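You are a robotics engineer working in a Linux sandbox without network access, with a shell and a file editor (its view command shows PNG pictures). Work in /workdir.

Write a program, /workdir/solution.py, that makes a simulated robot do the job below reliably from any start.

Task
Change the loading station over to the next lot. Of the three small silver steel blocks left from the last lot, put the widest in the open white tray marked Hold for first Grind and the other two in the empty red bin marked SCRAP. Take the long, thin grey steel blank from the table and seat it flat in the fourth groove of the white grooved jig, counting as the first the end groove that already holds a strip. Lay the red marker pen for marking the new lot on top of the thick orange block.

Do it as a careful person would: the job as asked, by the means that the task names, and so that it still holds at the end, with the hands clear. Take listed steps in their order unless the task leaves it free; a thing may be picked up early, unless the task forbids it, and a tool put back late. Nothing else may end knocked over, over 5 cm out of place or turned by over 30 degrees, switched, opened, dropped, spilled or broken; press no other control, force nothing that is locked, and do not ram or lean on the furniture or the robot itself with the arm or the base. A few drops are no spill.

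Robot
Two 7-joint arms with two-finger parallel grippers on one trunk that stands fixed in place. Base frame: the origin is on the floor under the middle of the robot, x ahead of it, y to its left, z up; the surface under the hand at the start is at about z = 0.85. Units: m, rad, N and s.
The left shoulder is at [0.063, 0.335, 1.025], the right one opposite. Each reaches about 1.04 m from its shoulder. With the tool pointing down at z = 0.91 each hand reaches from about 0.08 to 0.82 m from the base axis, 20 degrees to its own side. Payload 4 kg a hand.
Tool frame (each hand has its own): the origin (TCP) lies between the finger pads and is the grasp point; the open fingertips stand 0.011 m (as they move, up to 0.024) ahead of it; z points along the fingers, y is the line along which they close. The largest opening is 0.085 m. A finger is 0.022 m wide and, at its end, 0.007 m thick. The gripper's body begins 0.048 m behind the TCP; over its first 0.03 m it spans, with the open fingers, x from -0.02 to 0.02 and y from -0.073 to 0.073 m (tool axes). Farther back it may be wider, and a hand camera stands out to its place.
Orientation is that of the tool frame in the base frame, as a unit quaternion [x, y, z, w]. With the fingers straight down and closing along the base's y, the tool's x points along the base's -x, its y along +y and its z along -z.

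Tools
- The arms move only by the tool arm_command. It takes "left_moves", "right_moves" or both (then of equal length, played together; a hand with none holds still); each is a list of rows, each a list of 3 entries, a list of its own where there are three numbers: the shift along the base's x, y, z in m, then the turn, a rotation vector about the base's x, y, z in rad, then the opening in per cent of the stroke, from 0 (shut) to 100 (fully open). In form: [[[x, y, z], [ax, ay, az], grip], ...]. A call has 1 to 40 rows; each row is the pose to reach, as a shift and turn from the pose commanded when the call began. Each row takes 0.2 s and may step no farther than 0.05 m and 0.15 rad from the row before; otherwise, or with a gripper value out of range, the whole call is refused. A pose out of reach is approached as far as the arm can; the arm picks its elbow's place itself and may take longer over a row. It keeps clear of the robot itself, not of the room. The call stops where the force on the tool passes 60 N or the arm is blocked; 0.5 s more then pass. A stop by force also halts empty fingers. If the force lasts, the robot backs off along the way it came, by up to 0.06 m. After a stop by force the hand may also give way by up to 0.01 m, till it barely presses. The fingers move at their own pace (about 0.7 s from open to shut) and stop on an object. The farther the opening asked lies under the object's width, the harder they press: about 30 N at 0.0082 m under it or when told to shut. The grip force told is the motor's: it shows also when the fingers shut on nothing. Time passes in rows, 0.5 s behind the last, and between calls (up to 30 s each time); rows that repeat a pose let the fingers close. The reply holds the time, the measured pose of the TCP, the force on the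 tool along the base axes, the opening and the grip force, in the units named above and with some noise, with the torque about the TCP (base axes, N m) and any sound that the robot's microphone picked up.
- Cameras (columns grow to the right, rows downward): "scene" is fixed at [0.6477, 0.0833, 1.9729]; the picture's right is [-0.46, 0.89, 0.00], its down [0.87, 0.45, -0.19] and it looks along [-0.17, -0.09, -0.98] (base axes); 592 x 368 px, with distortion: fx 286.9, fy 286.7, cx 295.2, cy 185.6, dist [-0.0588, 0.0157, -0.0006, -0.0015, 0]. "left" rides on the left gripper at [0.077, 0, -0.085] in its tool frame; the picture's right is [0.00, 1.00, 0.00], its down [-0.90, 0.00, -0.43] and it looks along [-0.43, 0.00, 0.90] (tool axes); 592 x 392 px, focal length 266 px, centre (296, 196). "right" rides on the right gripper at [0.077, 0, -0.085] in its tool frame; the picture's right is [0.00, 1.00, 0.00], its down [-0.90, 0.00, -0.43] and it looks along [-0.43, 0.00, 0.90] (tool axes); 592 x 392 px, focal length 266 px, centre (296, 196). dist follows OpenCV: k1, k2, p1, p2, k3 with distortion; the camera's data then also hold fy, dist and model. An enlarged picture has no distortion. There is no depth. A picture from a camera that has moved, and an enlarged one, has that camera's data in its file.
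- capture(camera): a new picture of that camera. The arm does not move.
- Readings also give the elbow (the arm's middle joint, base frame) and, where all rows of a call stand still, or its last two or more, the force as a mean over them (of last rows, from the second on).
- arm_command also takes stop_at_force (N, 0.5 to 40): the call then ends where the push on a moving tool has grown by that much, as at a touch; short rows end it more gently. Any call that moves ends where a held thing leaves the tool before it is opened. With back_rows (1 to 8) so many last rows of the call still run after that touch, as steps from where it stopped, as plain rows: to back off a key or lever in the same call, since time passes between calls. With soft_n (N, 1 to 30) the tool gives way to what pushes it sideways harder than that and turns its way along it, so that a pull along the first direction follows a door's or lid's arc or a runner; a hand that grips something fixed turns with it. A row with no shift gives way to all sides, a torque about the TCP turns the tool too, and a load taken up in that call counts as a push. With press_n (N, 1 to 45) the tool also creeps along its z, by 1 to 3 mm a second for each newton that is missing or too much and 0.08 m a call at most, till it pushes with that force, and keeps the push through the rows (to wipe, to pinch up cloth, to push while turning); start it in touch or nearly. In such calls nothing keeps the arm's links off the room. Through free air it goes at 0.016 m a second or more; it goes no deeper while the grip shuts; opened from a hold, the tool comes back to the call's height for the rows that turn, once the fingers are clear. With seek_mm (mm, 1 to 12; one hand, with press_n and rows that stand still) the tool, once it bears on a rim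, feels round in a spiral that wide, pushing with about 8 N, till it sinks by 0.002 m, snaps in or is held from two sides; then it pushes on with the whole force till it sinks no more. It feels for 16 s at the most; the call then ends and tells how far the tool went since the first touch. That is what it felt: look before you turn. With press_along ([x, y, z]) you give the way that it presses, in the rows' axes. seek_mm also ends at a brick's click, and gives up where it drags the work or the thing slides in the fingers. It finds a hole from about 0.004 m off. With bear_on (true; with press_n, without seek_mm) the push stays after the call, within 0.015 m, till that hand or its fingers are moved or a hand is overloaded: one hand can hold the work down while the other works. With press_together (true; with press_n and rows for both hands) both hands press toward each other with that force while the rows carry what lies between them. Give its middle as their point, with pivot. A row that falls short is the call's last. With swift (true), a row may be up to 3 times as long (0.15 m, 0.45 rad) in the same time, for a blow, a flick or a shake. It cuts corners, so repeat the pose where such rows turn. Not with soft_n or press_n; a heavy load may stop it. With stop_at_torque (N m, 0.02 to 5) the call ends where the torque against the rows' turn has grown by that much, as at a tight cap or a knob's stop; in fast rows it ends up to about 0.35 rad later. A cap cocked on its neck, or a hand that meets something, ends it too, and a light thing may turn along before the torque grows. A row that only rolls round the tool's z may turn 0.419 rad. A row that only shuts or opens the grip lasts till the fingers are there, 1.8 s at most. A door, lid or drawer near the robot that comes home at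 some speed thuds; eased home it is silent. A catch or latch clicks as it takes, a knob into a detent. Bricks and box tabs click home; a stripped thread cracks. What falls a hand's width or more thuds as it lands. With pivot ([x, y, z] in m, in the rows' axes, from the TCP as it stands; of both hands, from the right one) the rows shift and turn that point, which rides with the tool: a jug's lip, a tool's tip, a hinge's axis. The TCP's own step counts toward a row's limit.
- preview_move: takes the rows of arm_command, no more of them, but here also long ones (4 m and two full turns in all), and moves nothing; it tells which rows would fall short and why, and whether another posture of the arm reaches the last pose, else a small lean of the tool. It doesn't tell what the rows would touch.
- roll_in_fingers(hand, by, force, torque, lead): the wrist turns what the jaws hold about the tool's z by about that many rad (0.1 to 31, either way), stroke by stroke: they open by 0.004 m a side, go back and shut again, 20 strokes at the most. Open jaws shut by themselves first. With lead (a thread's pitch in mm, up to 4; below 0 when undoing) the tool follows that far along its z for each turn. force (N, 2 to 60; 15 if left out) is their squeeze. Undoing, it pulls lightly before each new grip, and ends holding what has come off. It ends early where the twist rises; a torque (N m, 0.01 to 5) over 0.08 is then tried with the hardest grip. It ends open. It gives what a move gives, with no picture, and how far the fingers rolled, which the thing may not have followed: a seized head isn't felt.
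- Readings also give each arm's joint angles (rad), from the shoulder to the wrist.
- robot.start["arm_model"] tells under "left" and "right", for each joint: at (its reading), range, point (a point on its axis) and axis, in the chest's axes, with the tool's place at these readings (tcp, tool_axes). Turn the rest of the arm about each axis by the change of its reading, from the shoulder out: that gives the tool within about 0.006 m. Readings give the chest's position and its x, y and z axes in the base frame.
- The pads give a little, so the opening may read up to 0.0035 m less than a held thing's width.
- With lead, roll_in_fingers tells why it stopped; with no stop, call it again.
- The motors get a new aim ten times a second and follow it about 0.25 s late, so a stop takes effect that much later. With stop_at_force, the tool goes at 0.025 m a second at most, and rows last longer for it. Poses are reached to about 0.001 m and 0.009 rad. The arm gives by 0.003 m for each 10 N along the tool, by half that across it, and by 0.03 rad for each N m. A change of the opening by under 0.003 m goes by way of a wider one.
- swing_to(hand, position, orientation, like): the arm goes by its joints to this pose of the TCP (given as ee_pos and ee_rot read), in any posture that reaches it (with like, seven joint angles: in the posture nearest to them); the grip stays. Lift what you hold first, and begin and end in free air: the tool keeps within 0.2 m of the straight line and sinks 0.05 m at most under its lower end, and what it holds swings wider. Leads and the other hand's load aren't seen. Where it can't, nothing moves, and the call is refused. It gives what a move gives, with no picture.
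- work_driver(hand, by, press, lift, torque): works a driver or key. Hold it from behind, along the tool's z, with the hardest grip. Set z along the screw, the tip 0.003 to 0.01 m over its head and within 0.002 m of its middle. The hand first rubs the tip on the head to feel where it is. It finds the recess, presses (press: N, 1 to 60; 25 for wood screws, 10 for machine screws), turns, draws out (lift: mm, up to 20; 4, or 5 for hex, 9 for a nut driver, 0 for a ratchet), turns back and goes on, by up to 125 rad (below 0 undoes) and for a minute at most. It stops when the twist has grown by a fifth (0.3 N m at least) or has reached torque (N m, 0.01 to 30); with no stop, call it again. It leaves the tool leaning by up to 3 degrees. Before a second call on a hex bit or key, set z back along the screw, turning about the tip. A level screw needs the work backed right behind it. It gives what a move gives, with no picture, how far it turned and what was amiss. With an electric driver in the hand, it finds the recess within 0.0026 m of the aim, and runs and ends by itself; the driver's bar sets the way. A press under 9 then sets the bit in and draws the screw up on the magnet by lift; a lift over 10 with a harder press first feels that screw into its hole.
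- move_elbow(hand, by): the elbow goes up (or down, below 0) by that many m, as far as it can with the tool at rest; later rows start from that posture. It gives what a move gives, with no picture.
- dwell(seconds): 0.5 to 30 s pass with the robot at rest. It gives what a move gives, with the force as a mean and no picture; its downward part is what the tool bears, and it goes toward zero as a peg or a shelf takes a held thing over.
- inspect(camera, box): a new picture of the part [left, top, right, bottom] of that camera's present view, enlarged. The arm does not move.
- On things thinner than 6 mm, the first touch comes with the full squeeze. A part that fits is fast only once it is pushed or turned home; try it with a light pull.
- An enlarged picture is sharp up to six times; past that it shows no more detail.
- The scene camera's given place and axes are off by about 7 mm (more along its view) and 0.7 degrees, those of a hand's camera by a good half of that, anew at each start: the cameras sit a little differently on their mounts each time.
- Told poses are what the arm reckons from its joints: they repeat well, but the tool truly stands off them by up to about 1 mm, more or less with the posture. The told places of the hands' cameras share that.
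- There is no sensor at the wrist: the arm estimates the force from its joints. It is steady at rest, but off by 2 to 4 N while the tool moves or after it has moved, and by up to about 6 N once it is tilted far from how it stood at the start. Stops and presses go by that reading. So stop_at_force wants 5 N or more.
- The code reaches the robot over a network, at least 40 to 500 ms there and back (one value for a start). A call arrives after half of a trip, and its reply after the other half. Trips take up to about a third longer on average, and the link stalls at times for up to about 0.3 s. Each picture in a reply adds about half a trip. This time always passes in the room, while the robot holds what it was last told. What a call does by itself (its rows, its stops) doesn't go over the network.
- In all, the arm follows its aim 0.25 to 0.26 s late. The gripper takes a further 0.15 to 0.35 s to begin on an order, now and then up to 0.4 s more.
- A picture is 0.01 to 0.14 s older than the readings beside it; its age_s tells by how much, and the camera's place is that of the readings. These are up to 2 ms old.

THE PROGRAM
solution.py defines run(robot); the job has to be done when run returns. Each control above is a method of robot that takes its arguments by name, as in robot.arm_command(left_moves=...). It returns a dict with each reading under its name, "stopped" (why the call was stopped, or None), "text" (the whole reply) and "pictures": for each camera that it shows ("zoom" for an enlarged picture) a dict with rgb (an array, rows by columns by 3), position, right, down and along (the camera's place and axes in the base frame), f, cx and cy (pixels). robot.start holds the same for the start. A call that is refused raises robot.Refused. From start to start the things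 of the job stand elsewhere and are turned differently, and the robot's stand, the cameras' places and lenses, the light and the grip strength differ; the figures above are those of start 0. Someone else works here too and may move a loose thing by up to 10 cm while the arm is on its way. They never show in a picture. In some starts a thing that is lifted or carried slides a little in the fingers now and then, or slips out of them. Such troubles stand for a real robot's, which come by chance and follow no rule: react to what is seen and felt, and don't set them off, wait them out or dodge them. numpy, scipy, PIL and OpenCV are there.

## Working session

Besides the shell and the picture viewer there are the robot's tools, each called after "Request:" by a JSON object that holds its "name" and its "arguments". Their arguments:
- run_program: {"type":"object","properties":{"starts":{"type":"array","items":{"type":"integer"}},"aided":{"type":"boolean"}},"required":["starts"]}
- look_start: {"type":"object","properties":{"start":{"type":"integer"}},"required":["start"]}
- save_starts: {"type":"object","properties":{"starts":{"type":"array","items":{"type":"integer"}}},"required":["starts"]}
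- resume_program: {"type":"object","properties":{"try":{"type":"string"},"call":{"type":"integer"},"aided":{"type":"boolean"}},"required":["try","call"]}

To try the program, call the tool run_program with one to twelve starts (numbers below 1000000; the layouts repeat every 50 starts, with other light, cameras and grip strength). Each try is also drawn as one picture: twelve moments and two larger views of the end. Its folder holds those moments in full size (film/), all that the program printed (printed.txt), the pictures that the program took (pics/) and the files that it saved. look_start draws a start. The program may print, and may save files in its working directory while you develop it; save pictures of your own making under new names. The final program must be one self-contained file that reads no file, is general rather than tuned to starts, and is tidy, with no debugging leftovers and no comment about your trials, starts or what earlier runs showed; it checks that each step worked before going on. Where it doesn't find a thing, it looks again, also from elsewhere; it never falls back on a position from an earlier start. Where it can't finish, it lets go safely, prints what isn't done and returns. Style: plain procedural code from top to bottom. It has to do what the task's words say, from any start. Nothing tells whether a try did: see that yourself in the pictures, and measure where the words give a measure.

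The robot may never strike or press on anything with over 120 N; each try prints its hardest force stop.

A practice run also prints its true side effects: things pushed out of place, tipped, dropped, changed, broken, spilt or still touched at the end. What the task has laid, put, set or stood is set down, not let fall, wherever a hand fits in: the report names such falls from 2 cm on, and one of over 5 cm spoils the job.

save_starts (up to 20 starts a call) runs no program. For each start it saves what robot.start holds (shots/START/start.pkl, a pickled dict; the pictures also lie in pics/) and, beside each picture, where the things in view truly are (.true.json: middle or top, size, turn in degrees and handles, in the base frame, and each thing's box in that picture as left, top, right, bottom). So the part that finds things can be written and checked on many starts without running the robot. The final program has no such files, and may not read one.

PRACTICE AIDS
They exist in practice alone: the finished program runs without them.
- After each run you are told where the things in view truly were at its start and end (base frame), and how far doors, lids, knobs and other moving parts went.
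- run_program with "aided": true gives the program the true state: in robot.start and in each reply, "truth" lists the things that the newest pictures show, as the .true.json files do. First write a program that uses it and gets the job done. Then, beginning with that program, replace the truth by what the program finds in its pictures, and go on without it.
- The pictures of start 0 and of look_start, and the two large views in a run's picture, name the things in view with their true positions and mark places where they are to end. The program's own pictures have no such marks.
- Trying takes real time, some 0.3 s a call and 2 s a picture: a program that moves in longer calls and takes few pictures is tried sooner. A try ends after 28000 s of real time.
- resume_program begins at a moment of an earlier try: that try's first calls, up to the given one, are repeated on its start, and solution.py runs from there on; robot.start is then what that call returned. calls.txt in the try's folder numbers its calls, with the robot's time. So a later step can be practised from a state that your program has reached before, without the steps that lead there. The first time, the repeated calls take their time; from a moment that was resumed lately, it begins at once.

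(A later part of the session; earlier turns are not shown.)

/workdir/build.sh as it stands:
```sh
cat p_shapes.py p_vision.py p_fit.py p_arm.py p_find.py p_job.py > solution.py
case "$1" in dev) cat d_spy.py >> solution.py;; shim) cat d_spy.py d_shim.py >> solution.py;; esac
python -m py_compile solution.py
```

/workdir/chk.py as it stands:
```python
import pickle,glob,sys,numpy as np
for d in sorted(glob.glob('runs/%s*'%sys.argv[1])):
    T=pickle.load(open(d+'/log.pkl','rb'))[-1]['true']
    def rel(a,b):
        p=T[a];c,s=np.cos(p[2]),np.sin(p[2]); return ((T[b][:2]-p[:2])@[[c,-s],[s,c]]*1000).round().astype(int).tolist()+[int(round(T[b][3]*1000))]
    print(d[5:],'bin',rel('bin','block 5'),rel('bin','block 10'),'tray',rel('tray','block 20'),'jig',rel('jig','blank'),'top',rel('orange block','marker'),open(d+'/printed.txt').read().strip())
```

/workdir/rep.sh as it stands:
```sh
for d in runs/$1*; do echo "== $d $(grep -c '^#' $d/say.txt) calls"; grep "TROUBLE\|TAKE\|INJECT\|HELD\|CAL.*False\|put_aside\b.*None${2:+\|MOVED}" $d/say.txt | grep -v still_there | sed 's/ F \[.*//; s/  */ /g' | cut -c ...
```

Request:
{"name": "run_program", "arguments": {"starts": [2032,3018,4030,2010,3011,2025,3039,2038], "aided": true}}

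```text
start 2032: the program ran to its end; ended at 329 s after 145 calls; force stops 0; side effects: none; picture: runs/061_start2032/film.png
truly, at the start (base frame, m): gauge block middle [0.283, -0.207, 0.854], turned 178.0 degrees; scrap bin middle [0.61, -0.311, 0.907], turned 0.0 degrees; gauge block middle [0.233, -0.303, 0.854], turned -133.0 degrees; gauge block middle [0.541, 0.157, 0.854], turned 117.0 degrees; parts tray middle [0.724, 0.182, 0.876], turned -90.0 degrees; steel blank middle [0.246, -0.067, 0.851], turned 100.0 degrees; fourth jig groove top [0.436, -0.236, 0.9], turned -90.0 degrees; marker pen middle [0.246, 0.104, 0.859], turned 49.0 degrees; stop block middle [0.481, 0.029, 0.875], turned -86.0 degrees; ground strip middle [0.436, -0.13, 0.902], turned 0.0 degrees; loading jig middle [0.436, -0.256, 0.878], turned -90.0 degrees
truly, at the end (base frame, m): gauge block middle [0.61, -0.311, 0.858], turned 0.0 degrees; scrap bin middle [0.61, -0.311, 0.907], turned 0.0 degrees; gauge block middle [0.602, -0.352, 0.858], turned -180.0 degrees; gauge block middle [0.684, 0.182, 0.858], turned 180.0 degrees; parts tray middle [0.724, 0.182, 0.876], turned -90.0 degrees; steel blank middle [0.436, -0.236, 0.902], turned -180.0 degrees; fourth jig groove top [0.436, -0.236, 0.9], turned -90.0 degrees; marker pen middle [0.481, 0.038, 0.909], turned 4.0 degrees; stop block middle [0.481, 0.029, 0.875], turned -86.0 degrees; plastic guide middle [0.37, -0.645, 0.86], turned -92.0 degrees; plastic spacer middle [0.366, -0.592, 0.86], turned -91.0 degrees; plastic spacer middle [0.356, -0.584, 0.862], turned -95.0 degrees; plastic spacer middle [0.357, -0.584, 0.86], turned -91.0 degrees; acrylic frame middle [0.368, -0.712, 0.854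], turned -92.0 degrees; plastic spacer middle [0.365, -0.577, 0.86], turned -91.0 degrees; plastic spacer middle [0.368, -0.569, 0.862], turned -95.0 degrees
truly, parts that move: line two start button slides from 0 (shut) to 4 (open) mm: -0 at the start, -0 to -0 on the way, -0 at the end; line one start button slides from 0 (shut) to 4 (open) mm: -0 at the start, -0 to -0 on the way, -0 at the end; line two direction switch turns from -45 (shut) to 45 (open) degrees: 0 at the start, 0 to 0 on the way, 0 at the end; line one direction switch turns from -45 (shut) to 45 (open) degrees: 0 at the start, 0 to 0 on the way, 0 at the end

start 3018: the program ran to its end; ended at 330 s after 138 calls; force stops 0; side effects: none; picture: runs/061_start3018/film.png
truly, at the start (base frame, m): gauge block middle [0.294, -0.167, 0.854], turned 52.0 degrees; scrap bin middle [0.66, -0.211, 0.907], turned 0.0 degrees; gauge block middle [0.311, -0.329, 0.854], turned 107.0 degrees; gauge block middle [0.533, 0.179, 0.854], turned -49.0 degrees; parts tray middle [0.725, 0.255, 0.876], turned 88.0 degrees; steel blank middle [0.278, -0.039, 0.851], turned 86.0 degrees; fourth jig groove top [0.486, -0.136, 0.9], turned -90.0 degrees; marker pen middle [0.34, 0.16, 0.859], turned 0.0 degrees; stop block middle [0.509, 0.041, 0.875], turned -90.0 degrees; loading jig middle [0.486, -0.155, 0.878], turned -90.0 degrees; ground strip middle [0.486, -0.029, 0.902], turned 0.0 degrees; plastic guide middle [0.42, -0.443, 0.86], turned -91.0 degrees; plastic spacer middle [0.408, -0.461, 0.86], turned -91.0 degrees; plastic spacer middle [0.418, -0.469, 0.862], turned -94.0 degrees; plastic spacer middle [0.41, -0.469, 0.86], turned -91.0 degrees; plastic spacer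 middle [0.415, -0.477, 0.86], turned -91.0 degrees
truly, at the end (base frame, m): gauge block middle [0.661, -0.255, 0.858], turned -1.0 degrees; scrap bin middle [0.66, -0.211, 0.907], turned 0.0 degrees; gauge block middle [0.65, -0.174, 0.858], turned 180.0 degrees; gauge block middle [0.704, 0.257, 0.858], turned -2.0 degrees; parts tray middle [0.725, 0.255, 0.876], turned 88.0 degrees; steel blank middle [0.487, -0.136, 0.902], turned 179.0 degrees; fourth jig groove top [0.486, -0.136, 0.9], turned -90.0 degrees; marker pen middle [0.508, 0.049, 0.909], turned 0.0 degrees; stop block middle [0.509, 0.041, 0.875], turned -90.0 degrees; acrylic frame middle [0.418, -0.612, 0.854], turned -92.0 degrees; microfibre cloth middle [0.441, 0.619, 0.853], its own corners [[0.267, 0.78, 0.853], [0.282, 0.456, 0.854], [0.605, 0.465, 0.853], [0.59, 0.788, 0.855]], 100% lying open; plastic guide middle [0.42, -0.545, 0.86], turned -92.0 degrees; plastic spacer middle [0.416, -0.492, 0.86], turned -91.0 degrees; plastic spacer middle [0.406, -0.484, 0.862], turned -94.0 degrees; plastic spacer middle [0.407, -0.484, 0.86], turned -91.0 degrees; plastic spacer middle [0.415, -0.477, 0.86], turned -91.0 degrees
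truly, parts that move: line two start button slides from 0 (shut) to 4 (open) mm: -0 at the start, -0 to -0 on the way, -0 at the end; line two direction switch turns from -45 (shut) to 45 (open) degrees: 0 at the start, 0 to 0 on the way, 0 at the end

start 4030: the program ran to its end; ended at 318 s after 142 calls; force stops 0; side effects: none; picture: runs/061_start4030/film.png
truly, at the start (base frame, m): gauge block middle [0.299, -0.156, 0.854], turned 28.0 degrees; scrap bin middle [0.668, -0.263, 0.909], turned 1.0 degrees; gauge block middle [0.259, -0.22, 0.854], turned 52.0 degrees; gauge block middle [0.508, 0.17, 0.854], turned -69.0 degrees; parts tray middle [0.724, 0.232, 0.876], turned -90.0 degrees; steel blank middle [0.254, -0.049, 0.851], turned 120.0 degrees; fourth jig groove top [0.436, -0.186, 0.9], turned -90.0 degrees; marker pen middle [0.247, 0.129, 0.859], turned -42.0 degrees; stop block middle [0.466, 0.04, 0.875], turned 97.0 degrees; ground strip middle [0.436, -0.08, 0.902], turned 0.0 degrees; loading jig middle [0.436, -0.206, 0.878], turned -90.0 degrees
truly, at the end (base frame, m): gauge block middle [0.668, -0.263, 0.86], turned 169.0 degrees; scrap bin middle [0.668, -0.263, 0.909], turned 1.0 degrees; gauge block middle [0.668, -0.304, 0.86], turned 1.0 degrees; gauge block middle [0.703, 0.233, 0.858], turned 0.0 degrees; parts tray middle [0.724, 0.232, 0.876], turned -90.0 degrees; steel blank middle [0.436, -0.186, 0.902], turned 180.0 degrees; fourth jig groove top [0.436, -0.186, 0.9], turned -90.0 degrees; marker pen middle [0.468, 0.028, 0.909], turned 7.0 degrees; stop block middle [0.466, 0.04, 0.875], turned 97.0 degrees; acrylic frame middle [0.368, -0.662, 0.854], turned -92.0 degrees; plastic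 guide middle [0.37, -0.595, 0.86], turned -92.0 degrees; microfibre cloth middle [0.391, 0.569, 0.853], its own corners [[0.217, 0.73, 0.853], [0.232, 0.406, 0.854], [0.555, 0.415, 0.853], [0.54, 0.738, 0.855]], 100% lying open; plastic spacer middle [0.366, -0.542, 0.86], turned -91.0 degrees; plastic spacer middle [0.356, -0.534, 0.862], turned -95.0 degrees; plastic spacer middle [0.357, -0.534, 0.86], turned -91.0 degrees; plastic spacer middle [0.365, -0.527, 0.86], turned -91.0 degrees
truly, parts that move: line two start button slides from 0 (shut) to 4 (open) mm: -0 at the start, -0 to -0 on the way, -0 at the end; line one start button slides from 0 (shut) to 4 (open) mm: -0 at the start, -0 to -0 on the way, -0 at the end; line two direction switch turns from -45 (shut) to 45 (open) degrees: 0 at the start, 0 to 0 on the way, 0 at the end

start 2010: the program ran to its end; ended at 364 s after 148 calls; force stops 0; side effects: none; picture: runs/061_start2010/film.png
truly, at the start (base frame, m): gauge block middle [0.23, -0.153, 0.854], turned 68.0 degrees; scrap bin middle [0.672, -0.232, 0.909], turned 0.0 degrees; gauge block middle [0.273, -0.293, 0.854], turned -87.0 degrees; gauge block middle [0.512, 0.242, 0.854], turned -120.0 degrees; parts tray middle [0.724, 0.282, 0.876], turned -90.0 degrees; steel blank middle [0.387, 0.117, 0.851], turned 176.0 degrees; fourth jig groove top [0.436, -0.136, 0.9], turned -90.0 degrees; marker pen middle [0.416, 0.171, 0.859], turned 8.0 degrees; stop block middle [0.459, 0.041, 0.875], turned -90.0 degrees; loading jig middle [0.436, -0.156, 0.878], turned -90.0 degrees; ground strip middle [0.436, -0.03, 0.902], turned 0.0 degrees; plastic guide middle [0.37, -0.443, 0.86], turned -91.0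 degrees; line two start button middle [0.773, -0.182, 0.982], slid to -0.0 (shut 0.0, open 0.004); plastic spacer middle [0.357, -0.461, 0.86], turned -91.0 degrees; plastic spacer middle [0.368, -0.469, 0.862], turned -95.0 degrees; plastic spacer middle [0.36, -0.469, 0.86], turned -91.0 degrees
truly, at the end (base frame, m): scrap bin middle [0.672, -0.232, 0.909], turned 0.0 degrees; gauge block middle [0.67, -0.252, 0.86], turned -179.0 degrees; gauge block middle [0.702, 0.282, 0.858], turned 0.0 degrees; parts tray middle [0.724, 0.282, 0.876], turned -90.0 degrees; steel blank middle [0.437, -0.136, 0.902], turned -180.0 degrees; fourth jig groove top [0.436, -0.136, 0.9], turned -90.0 degrees; marker pen middle [0.46, 0.047, 0.909], turned 1.0 degrees; stop block middle [0.459, 0.04, 0.875], turned -89.0 degrees; microfibre cloth middle [0.391, 0.619, 0.853], its own corners [[0.217, 0.78, 0.853], [0.232, 0.456, 0.854], [0.555, 0.465, 0.853], [0.54, 0.788, 0.855]], 100% lying open; acrylic frame middle [0.368, -0.612, 0.854], turned -92.0 degrees; plastic guide middle [0.37, -0.545, 0.86], turned -92.0 degrees; plastic spacer middle [0.366, -0.492, 0.86], turned -91.0 degrees; plastic spacer middle [0.356, -0.484, 0.862], turned -95.0 degrees; plastic spacer middle [0.357, -0.484, 0.86], turned -91.0 degrees; plastic spacer middle [0.365, -0.477, 0.86], turned -91.0 degrees; plastic spacer middle [0.368, -0.469, 0.862], turned -95.0 degrees
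truly, parts that move: line two start button slides from 0 (shut) to 4 (open) mm: -0 at the start, -0 to -0 on the way, -0 at the end; line two direction switch turns from -45 (shut) to 45 (open) degrees: 0 at the start, 0 to 0 on the way, 0 at the end

start 3011: the program ran to its end; ended at 366 s after 137 calls; force stops 0; side effects: none; picture: runs/061_start3011/film.png
truly, at the start (base frame, m): gauge block middle [0.283, -0.182, 0.854], turned -158.0 degrees; scrap bin middle [0.66, -0.311, 0.907], turned 0.0 degrees; gauge block middle [0.307, -0.379, 0.854], turned 27.0 degrees; gauge block middle [0.56, 0.133, 0.854], turned -100.0 degrees; parts tray middle [0.733, 0.167, 0.876], turned 117.0 degrees; steel blank middle [0.311, -0.006, 0.851], turned -24.0 degrees; fourth jig groove top [0.486, -0.236, 0.9], turned -90.0 degrees; marker pen middle [0.394, 0.073, 0.859], turned 175.0 degrees; stop block middle [0.509, -0.059, 0.875], turned -90.0 degrees; loading jig middle [0.486, -0.256, 0.878], turned -90.0 degrees; ground strip middle [0.486, -0.13, 0.902], turned 0.0 degrees; plastic guide middle [0.42, -0.543, 0.86], turned -91.0 degrees; plastic spacer middle [0.407, -0.561, 0.86], turned -91.0 degrees; plastic spacer middle [0.418, -0.569, 0.862], turned -95.0 degrees; plastic spacer middle [0.41, -0.569, 0.86], turned -91.0 degrees; plastic spacer middle [0.415, -0.577, 0.86], turned -91.0 degrees
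truly, at the end (base frame, m): gauge block middle [0.659, -0.351, 0.858], turned -180.0 degrees; scrap bin middle [0.66, -0.311, 0.907], turned 0.0 degrees; gauge block middle [0.66, -0.311, 0.858], turned 0.0 degrees; gauge block middle [0.689, 0.167, 0.858], turned -154.0 degrees; parts tray middle [0.733, 0.167, 0.876], turned 117.0 degrees; steel blank middle [0.488, -0.236, 0.902], turned 0.0 degrees; fourth jig groove top [0.486, -0.236, 0.9], turned -90.0 degrees; marker pen middle [0.509, -0.049, 0.909], turned -180.0 degrees; stop block middle [0.509, -0.059, 0.875], turned -90.0 degrees; plastic guide middle [0.42, -0.645, 0.86], turned -92.0 degrees; plastic spacer middle [0.406, -0.584, 0.862], turned -95.0 degrees; plastic spacer middle [0.416, -0.592, 0.86], turned -91.0 degrees; plastic spacer middle [0.407, -0.584, 0.86], turned -91.0 degrees; plastic spacer middle [0.415, -0.577, 0.86], turned -91.0 degrees; acrylic frame middle [0.418, -0.712, 0.854], turned -92.0 degrees; plastic spacer middle [0.418, -0.569, 0.862], turned -95.0 degrees
truly, parts that move: line two start button slides from 0 (shut) to 4 (open) mm: -0 at the start, -0 to -0 on the way, -0 at the end; line two direction switch turns from -45 (shut) to 45 (open) degrees: 0 at the start, 0 to 0 on the way, 0 at the end

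start 2025: the program ran to its end; ended at 336 s after 148 calls; force stops 0; side effects: none; picture: runs/061_start2025/film.png
truly, at the start (base frame, m): gauge block middle [0.382, -0.178, 0.854], turned 10.0 degrees; scrap bin middle [0.748, -0.253, 0.908], turned 166.0 degrees; gauge block middle [0.397, -0.358, 0.854], turned -87.0 degrees; gauge block middle [0.587, 0.163, 0.854], turned 20.0 degrees; parts tray middle [0.765, 0.189, 0.876], turned 4.0 degrees; steel blank middle [0.326, -0.001, 0.851], turned -76.0 degrees; fourth jig groove top [0.536, -0.186, 0.9], turned -90.0 degrees; marker pen middle [0.425, 0.123, 0.859], turned 112.0 degrees; stop block middle [0.559, -0.009, 0.875], turned -90.0 degrees; ground strip middle [0.536, -0.08, 0.902], turned 0.0 degrees; loading jig middle [0.536, -0.206, 0.878], turned -90.0 degrees
truly, at the end (base frame, m): gauge block middle [0.748, -0.253, 0.859], turned -15.0 degrees; scrap bin middle [0.748, -0.253, 0.908], turned 166.0 degrees; gauge block middle [0.746, -0.293, 0.859], turned -104.0 degrees; gauge block middle [0.742, 0.21, 0.858], turned 94.0 degrees; parts tray middle [0.765, 0.189, 0.876], turned 4.0 degrees; steel blank middle [0.536, -0.186, 0.902], turned 0.0 degrees; fourth jig groove top [0.536, -0.186, 0.9], turned -90.0 degrees; marker pen middle [0.559, 0.0, 0.909], turned -180.0 degrees; stop block middle [0.559, -0.009, 0.875], turned -90.0 degrees; acrylic frame middle [0.468, -0.662, 0.854], turned -92.0 degrees; plastic guide middle [0.47, -0.595, 0.86], turned -92.0 degrees; plastic spacer middle [0.456, -0.534, 0.862], turned -95.0 degrees; plastic spacer middle [0.466, -0.542, 0.86], turned -91.0 degrees; plastic spacer middle [0.457, -0.534, 0.86],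 turned -91.0 degrees; plastic spacer middle [0.465, -0.527, 0.86], turned -91.0 degrees; microfibre cloth middle [0.491, 0.569, 0.853], its own corners [[0.317, 0.73, 0.853], [0.332, 0.406, 0.854], [0.655, 0.415, 0.853], [0.64, 0.738, 0.855]], 100% lying open
truly, parts that move: line two start button slides from 0 (shut) to 4 (open) mm: -0 at the start, -0 to -0 on the way, -0 at the end; line two direction switch turns from -45 (shut) to 45 (open) degrees: 0 at the start, 0 to 0 on the way, 0 at the end

start 3039: the program ran to its end; ended at 302 s after 134 calls; force stops 0; side effects: none; picture: runs/061_start3039/film.png
truly, at the start (base frame, m): gauge block middle [0.35, -0.159, 0.854], turned 3.0 degrees; scrap bin middle [0.66, -0.211, 0.907], turned 0.0 degrees; gauge block middle [0.295, -0.202, 0.854], turned 143.0 degrees; gauge block middle [0.561, 0.172, 0.854], turned 18.0 degrees; parts tray middle [0.724, 0.277, 0.876], turned 100.0 degrees; steel blank middle [0.324, 0.015, 0.851], turned 77.0 degrees; fourth jig groove top [0.486, -0.136, 0.9], turned -90.0 degrees; marker pen middle [0.297, 0.176, 0.859], turned -155.0 degrees; stop block middle [0.509, 0.041, 0.875], turned -90.0 degrees; loading jig middle [0.486, -0.156, 0.878], turned -90.0 degrees; ground strip middle [0.486, -0.03, 0.902], turned 0.0 degrees
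truly, at the end (base frame, m): gauge block middle [0.659, -0.192, 0.858], turned 0.0 degrees; scrap bin middle [0.66, -0.211, 0.907], turned 0.0 degrees; gauge block middle [0.653, -0.151, 0.858], turned 180.0 degrees; gauge block middle [0.705, 0.273, 0.858], turned 10.0 degrees; parts tray middle [0.724, 0.277, 0.876], turned 100.0 degrees; steel blank middle [0.487, -0.135, 0.902], turned 0.0 degrees; fourth jig groove top [0.486, -0.136, 0.9], turned -90.0 degrees; marker pen middle [0.509, 0.051, 0.909], turned 180.0 degrees; stop block middle [0.509, 0.041, 0.875], turned -90.0 degrees; acrylic frame middle [0.418, -0.612, 0.854], turned -92.0 degrees; microfibre cloth middle [0.441, 0.619, 0.853], its own corners [[0.267, 0.78, 0.853], [0.282, 0.456, 0.854], [0.605, 0.465, 0.853], [0.59, 0.788, 0.855]], 100% lying open; plastic guide middle [0.42, -0.545, 0.86], turned -92.0 degrees; plastic spacer middle [0.416, -0.492, 0.86], turned -91.0 degrees; plastic spacer middle [0.406, -0.484, 0.862], turned -95.0 degrees; plastic spacer middle [0.407, -0.484, 0.86], turned -91.0 degrees; plastic spacer middle [0.415, -0.477, 0.86], turned -91.0 degrees
truly, parts that move: line two start button slides from 0 (shut) to 4 (open) mm: -0 at the start, -0 to -0 on the way, -0 at the end

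start 2038: the program ran to its end; ended at 427 s after 179 calls; force stops 0; side effects: none; picture: runs/061_start2038/film.png
truly, at the start (base frame, m): gauge block middle [0.403, -0.178, 0.854], turned 20.0 degrees; scrap bin middle [0.71, -0.211, 0.907], turned 0.0 degrees; gauge block middle [0.415, -0.24, 0.854], turned 107.0 degrees; gauge block middle [0.608, 0.267, 0.854], turned -122.0 degrees; parts tray middle [0.824, 0.282, 0.876], turned -90.0 degrees; steel blank middle [0.538, 0.127, 0.851], turned -174.0 degrees; fourth jig groove top [0.536, -0.136, 0.9], turned -90.0 degrees; marker pen middle [0.414, 0.213, 0.859], turned 155.0 degrees; stop block middle [0.559, 0.041, 0.875], turned -90.0 degrees; ground strip middle [0.536, -0.03, 0.902], turned 0.0 degrees; loading jig middle [0.536, -0.156, 0.878], turned -90.0 degrees
truly, at the end (base frame, m): gauge block middle [0.724, -0.173, 0.858], turned 1.0 degrees; scrap bin middle [0.711, -0.211, 0.907], turned 0.0 degrees; gauge block middle [0.725, -0.212, 0.858], turned 91.0 degrees; gauge block middle [0.823, 0.281, 0.858], turned -1.0 degrees; parts tray middle [0.824, 0.282, 0.876], turned -90.0 degrees; steel blank middle [0.537, -0.135, 0.902], turned -180.0 degrees; fourth jig groove top [0.536, -0.136, 0.9], turned -90.0 degrees; marker pen middle [0.559, 0.05, 0.909], turned 180.0 degrees; stop block middle [0.559, 0.041, 0.875], turned -90.0 degrees; acrylic frame middle [0.468, -0.612, 0.854], turned -92.0 degrees; microfibre cloth middle [0.491, 0.619, 0.853], its own corners [[0.317, 0.78, 0.853], [0.332, 0.456, 0.854], [0.655, 0.465, 0.853], [0.64, 0.788, 0.855]], 100% lying open; plastic guide middle [0.47, -0.545, 0.86], turned -92.0 degrees; plastic spacer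 middle [0.466, -0.492, 0.86], turned -91.0 degrees; plastic spacer middle [0.456, -0.484, 0.862], turned -95.0 degrees; plastic spacer middle [0.457, -0.484, 0.86], turned -91.0 degrees; plastic spacer middle [0.465, -0.477, 0.86], turned -91.0 degrees
truly, parts that move: line two start button slides from 0 (shut) to 4 (open) mm: -0 at the start, -0 to -0 on the way, -0 at the end; line two direction switch turns from -45 (shut) to 45 (open) degrees: 0 at the start, 0 to 0 on the way, 0 at the end
```

```bash
cd /workdir && python chk.py 061; ./rep.sh 061 1 | grep -v "TAKE.*table\|HELD"; grep -h "CAL" runs/061_start*/say.txt | awk '{printf "%s %.2f | ",$2,$3}'
```

```text
061_start2010 bin [61, 9, 855] [-20, 2, 855] tray [0, -22, 854] jig [1, 0, 901] top [1, 7, 897] 
061_start2025 bin [0, 0, 854] [39, 8, 854] tray [-21, 23, 854] jig [0, 0, 901] top [0, 9, 900] 
061_start2032 bin [0, 0, 854] [-41, 8, 854] tray [0, -40, 854] jig [0, 0, 901] top [1, 9, 900] 
061_start2038 bin [38, -13, 854] [-1, -14, 854] tray [1, -1, 854] jig [1, 1, 901] top [0, 9, 900] 
061_start3011 bin [-40, 1, 854] [0, 0, 854] tray [20, 39, 854] jig [2, 0, 901] top [0, 10, 900] 
061_start3018 bin [-44, -1, 854] [37, 10, 854] tray [1, 21, 854] jig [1, 0, 901] top [-1, 8, 900] 
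061_start3039 bin [19, 1, 854] [60, 7, 854] tray [-1, 19, 854] jig [1, 1, 901] top [0, 10, 900] 
061_start4030 bin [0, 0, 855] [-41, 1, 855] tray [-1, -21, 854] jig [0, 0, 901] top [-1, 12, 900] 
== runs/061_start2010 147 calls
 MOVED marker [0.416 0.171 0.14 ] [0.394 0.125 0.122]
 TROUBLE RuntimeError('it is not between the fingers')
== runs/061_start2025 147 calls
 MOVED block 20 [0.587 0.163 0.349] [0.578 0.113 0.332]
== runs/061_start2032 144 calls
== runs/061_start2038 178 calls
 RESULT put_aside None
 TROUBLE RuntimeError('the hand cannot get at its place')
 MOVED blank [ 0.538 0.127 -3.037] [ 0.352 0.002 -1.571]
 MOVED marker [0.414 0.213 2.705] [0.461 0.137 2.723]
 TROUBLE RuntimeError('it is not between the fingers')
== runs/061_start3011 136 calls
== runs/061_start3018 137 calls
== runs/061_start3039 133 calls
== runs/061_start4030 141 calls
left 0.99 | right 0.97 | left 0.97 | right 0.97 | left 1.00 | right 0.92 | left 0.97 | right 0.97 | left 1.00 | right 0.98 | left 0.95 | right 0.97 | left 0.97 | right 0.97 | left 0.97 | right 0.97 | 
```

```bash
cd /workdir && mkdir -p old/v13 && cp p_*.py old/v13/ && ./build.sh && cp solution.py old/v13/solution.py && wc -l solution.py && awk 'length>120' solution.py; python -m pyflakes solution.py 2>&1 | head; grep -n "open(\|pickle\|truth\|import \|print(" solution.py; python - <<'E'
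import ast,re
src=open('/workdir/solution.py').read(); t=ast.parse(src)
names=[n.name for n in t.body if isinstance(n,ast.FunctionDef)]+[x.id for n in t.body if isinstance(n,ast.Assign) for tg in n.targets for x in ast.walk(tg) if isinstance(x,ast.Name)]
print('unused:',[n for n in names if len(re.findall(r'\b'+n+r'\b',src))<2], 'dupes:',{n for n in names if names.count(n)>1})
E
grep -n "#" solution.py | cut -c1-140
```

```text
1540 solution.py
python3.13: No module named pyflakes
2:from itertools import permutations, product
4:import cv2
5:import numpy as np
6:from scipy.ndimage import gaussian_filter, gaussian_filter1d, maximum_filter1d
7:from scipy.optimize import least_squares
8:from scipy.spatial.transform import Rotation
1531:                print(f"Not done: {words} ({trouble}).")
1540:            print(f"Not done: {words} ({error}).")
unused: [] dupes: set()
12:PITCH = 0.0355          # from groove to groove
16:# ---------------------------------------------------------------- what the things look like
17:# Each thing has its own frame: x along it, z up from what it stands on. The jig's frame lies in
18:# the middle of the fourth groove from the closed end of the cross channel, with y toward that end.
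19:# A leaning blank is known by its lower end; its frame is the one it would have if it lay flat.
110:# ---------------------------------------------------------------- pictures
478:# ---------------------------------------------------------------- the arms
479:# A stance is (x, y, z, yaw, tilt toward x, tilt toward y) of the point between the fingertips.
480:# At yaw 0 the fingers close along y and the camera is on the robot's side.
483:TIP = 0.024             # from the TCP to the ends of the fingers
484:WRIST = 0.334           # from the wrist to the ends of the fingers
485:REACH = 0.723           # from the shoulder to the wrist
589:# ---------------------------------------------------------------- room for the hands
591:# What is fixed round the jig's first place, in its frame: x from and to, y from and to, height.
735:# ---------------------------------------------------------------- finding the things
737:# From where the table is searched, in the frame of the jig's first place.
741:# Where the search for the large things begins, in the same frame.
744:# What a small thing can lie on, and how high that is.
845:        # What has fallen on the jig can spoil the search, but hardly the fit of its many edges.
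1063:# ---------------------------------------------------------------- picking up and setting down
1064:# A load's pose is that of the thing in the level frame of the stance that holds it.
1066:CORNER = 0.011          # half the width of a fingertip
1067:PINCH_LEAN = -0.3       # flat fingertips ride over a thin strip; their corners hold it
1090:            # The jig's cross channel leaves room for the fingertips.
1316:# ---------------------------------------------------------------- the three kinds of place
1383:    # The end crosses both margins of the blank in every view; a mark on it or an edge below it does not.
1420:    # The first view is from over the plain ridge beside the groove, so the two show the blank on different grounds.
1450:# ---------------------------------------------------------------- the job
1452:# What is moved, where the search for it begins (from the jig), where it goes and how it is put there.
1486:                # Every second try at the same place looks for a hold with more room round the hand.
```

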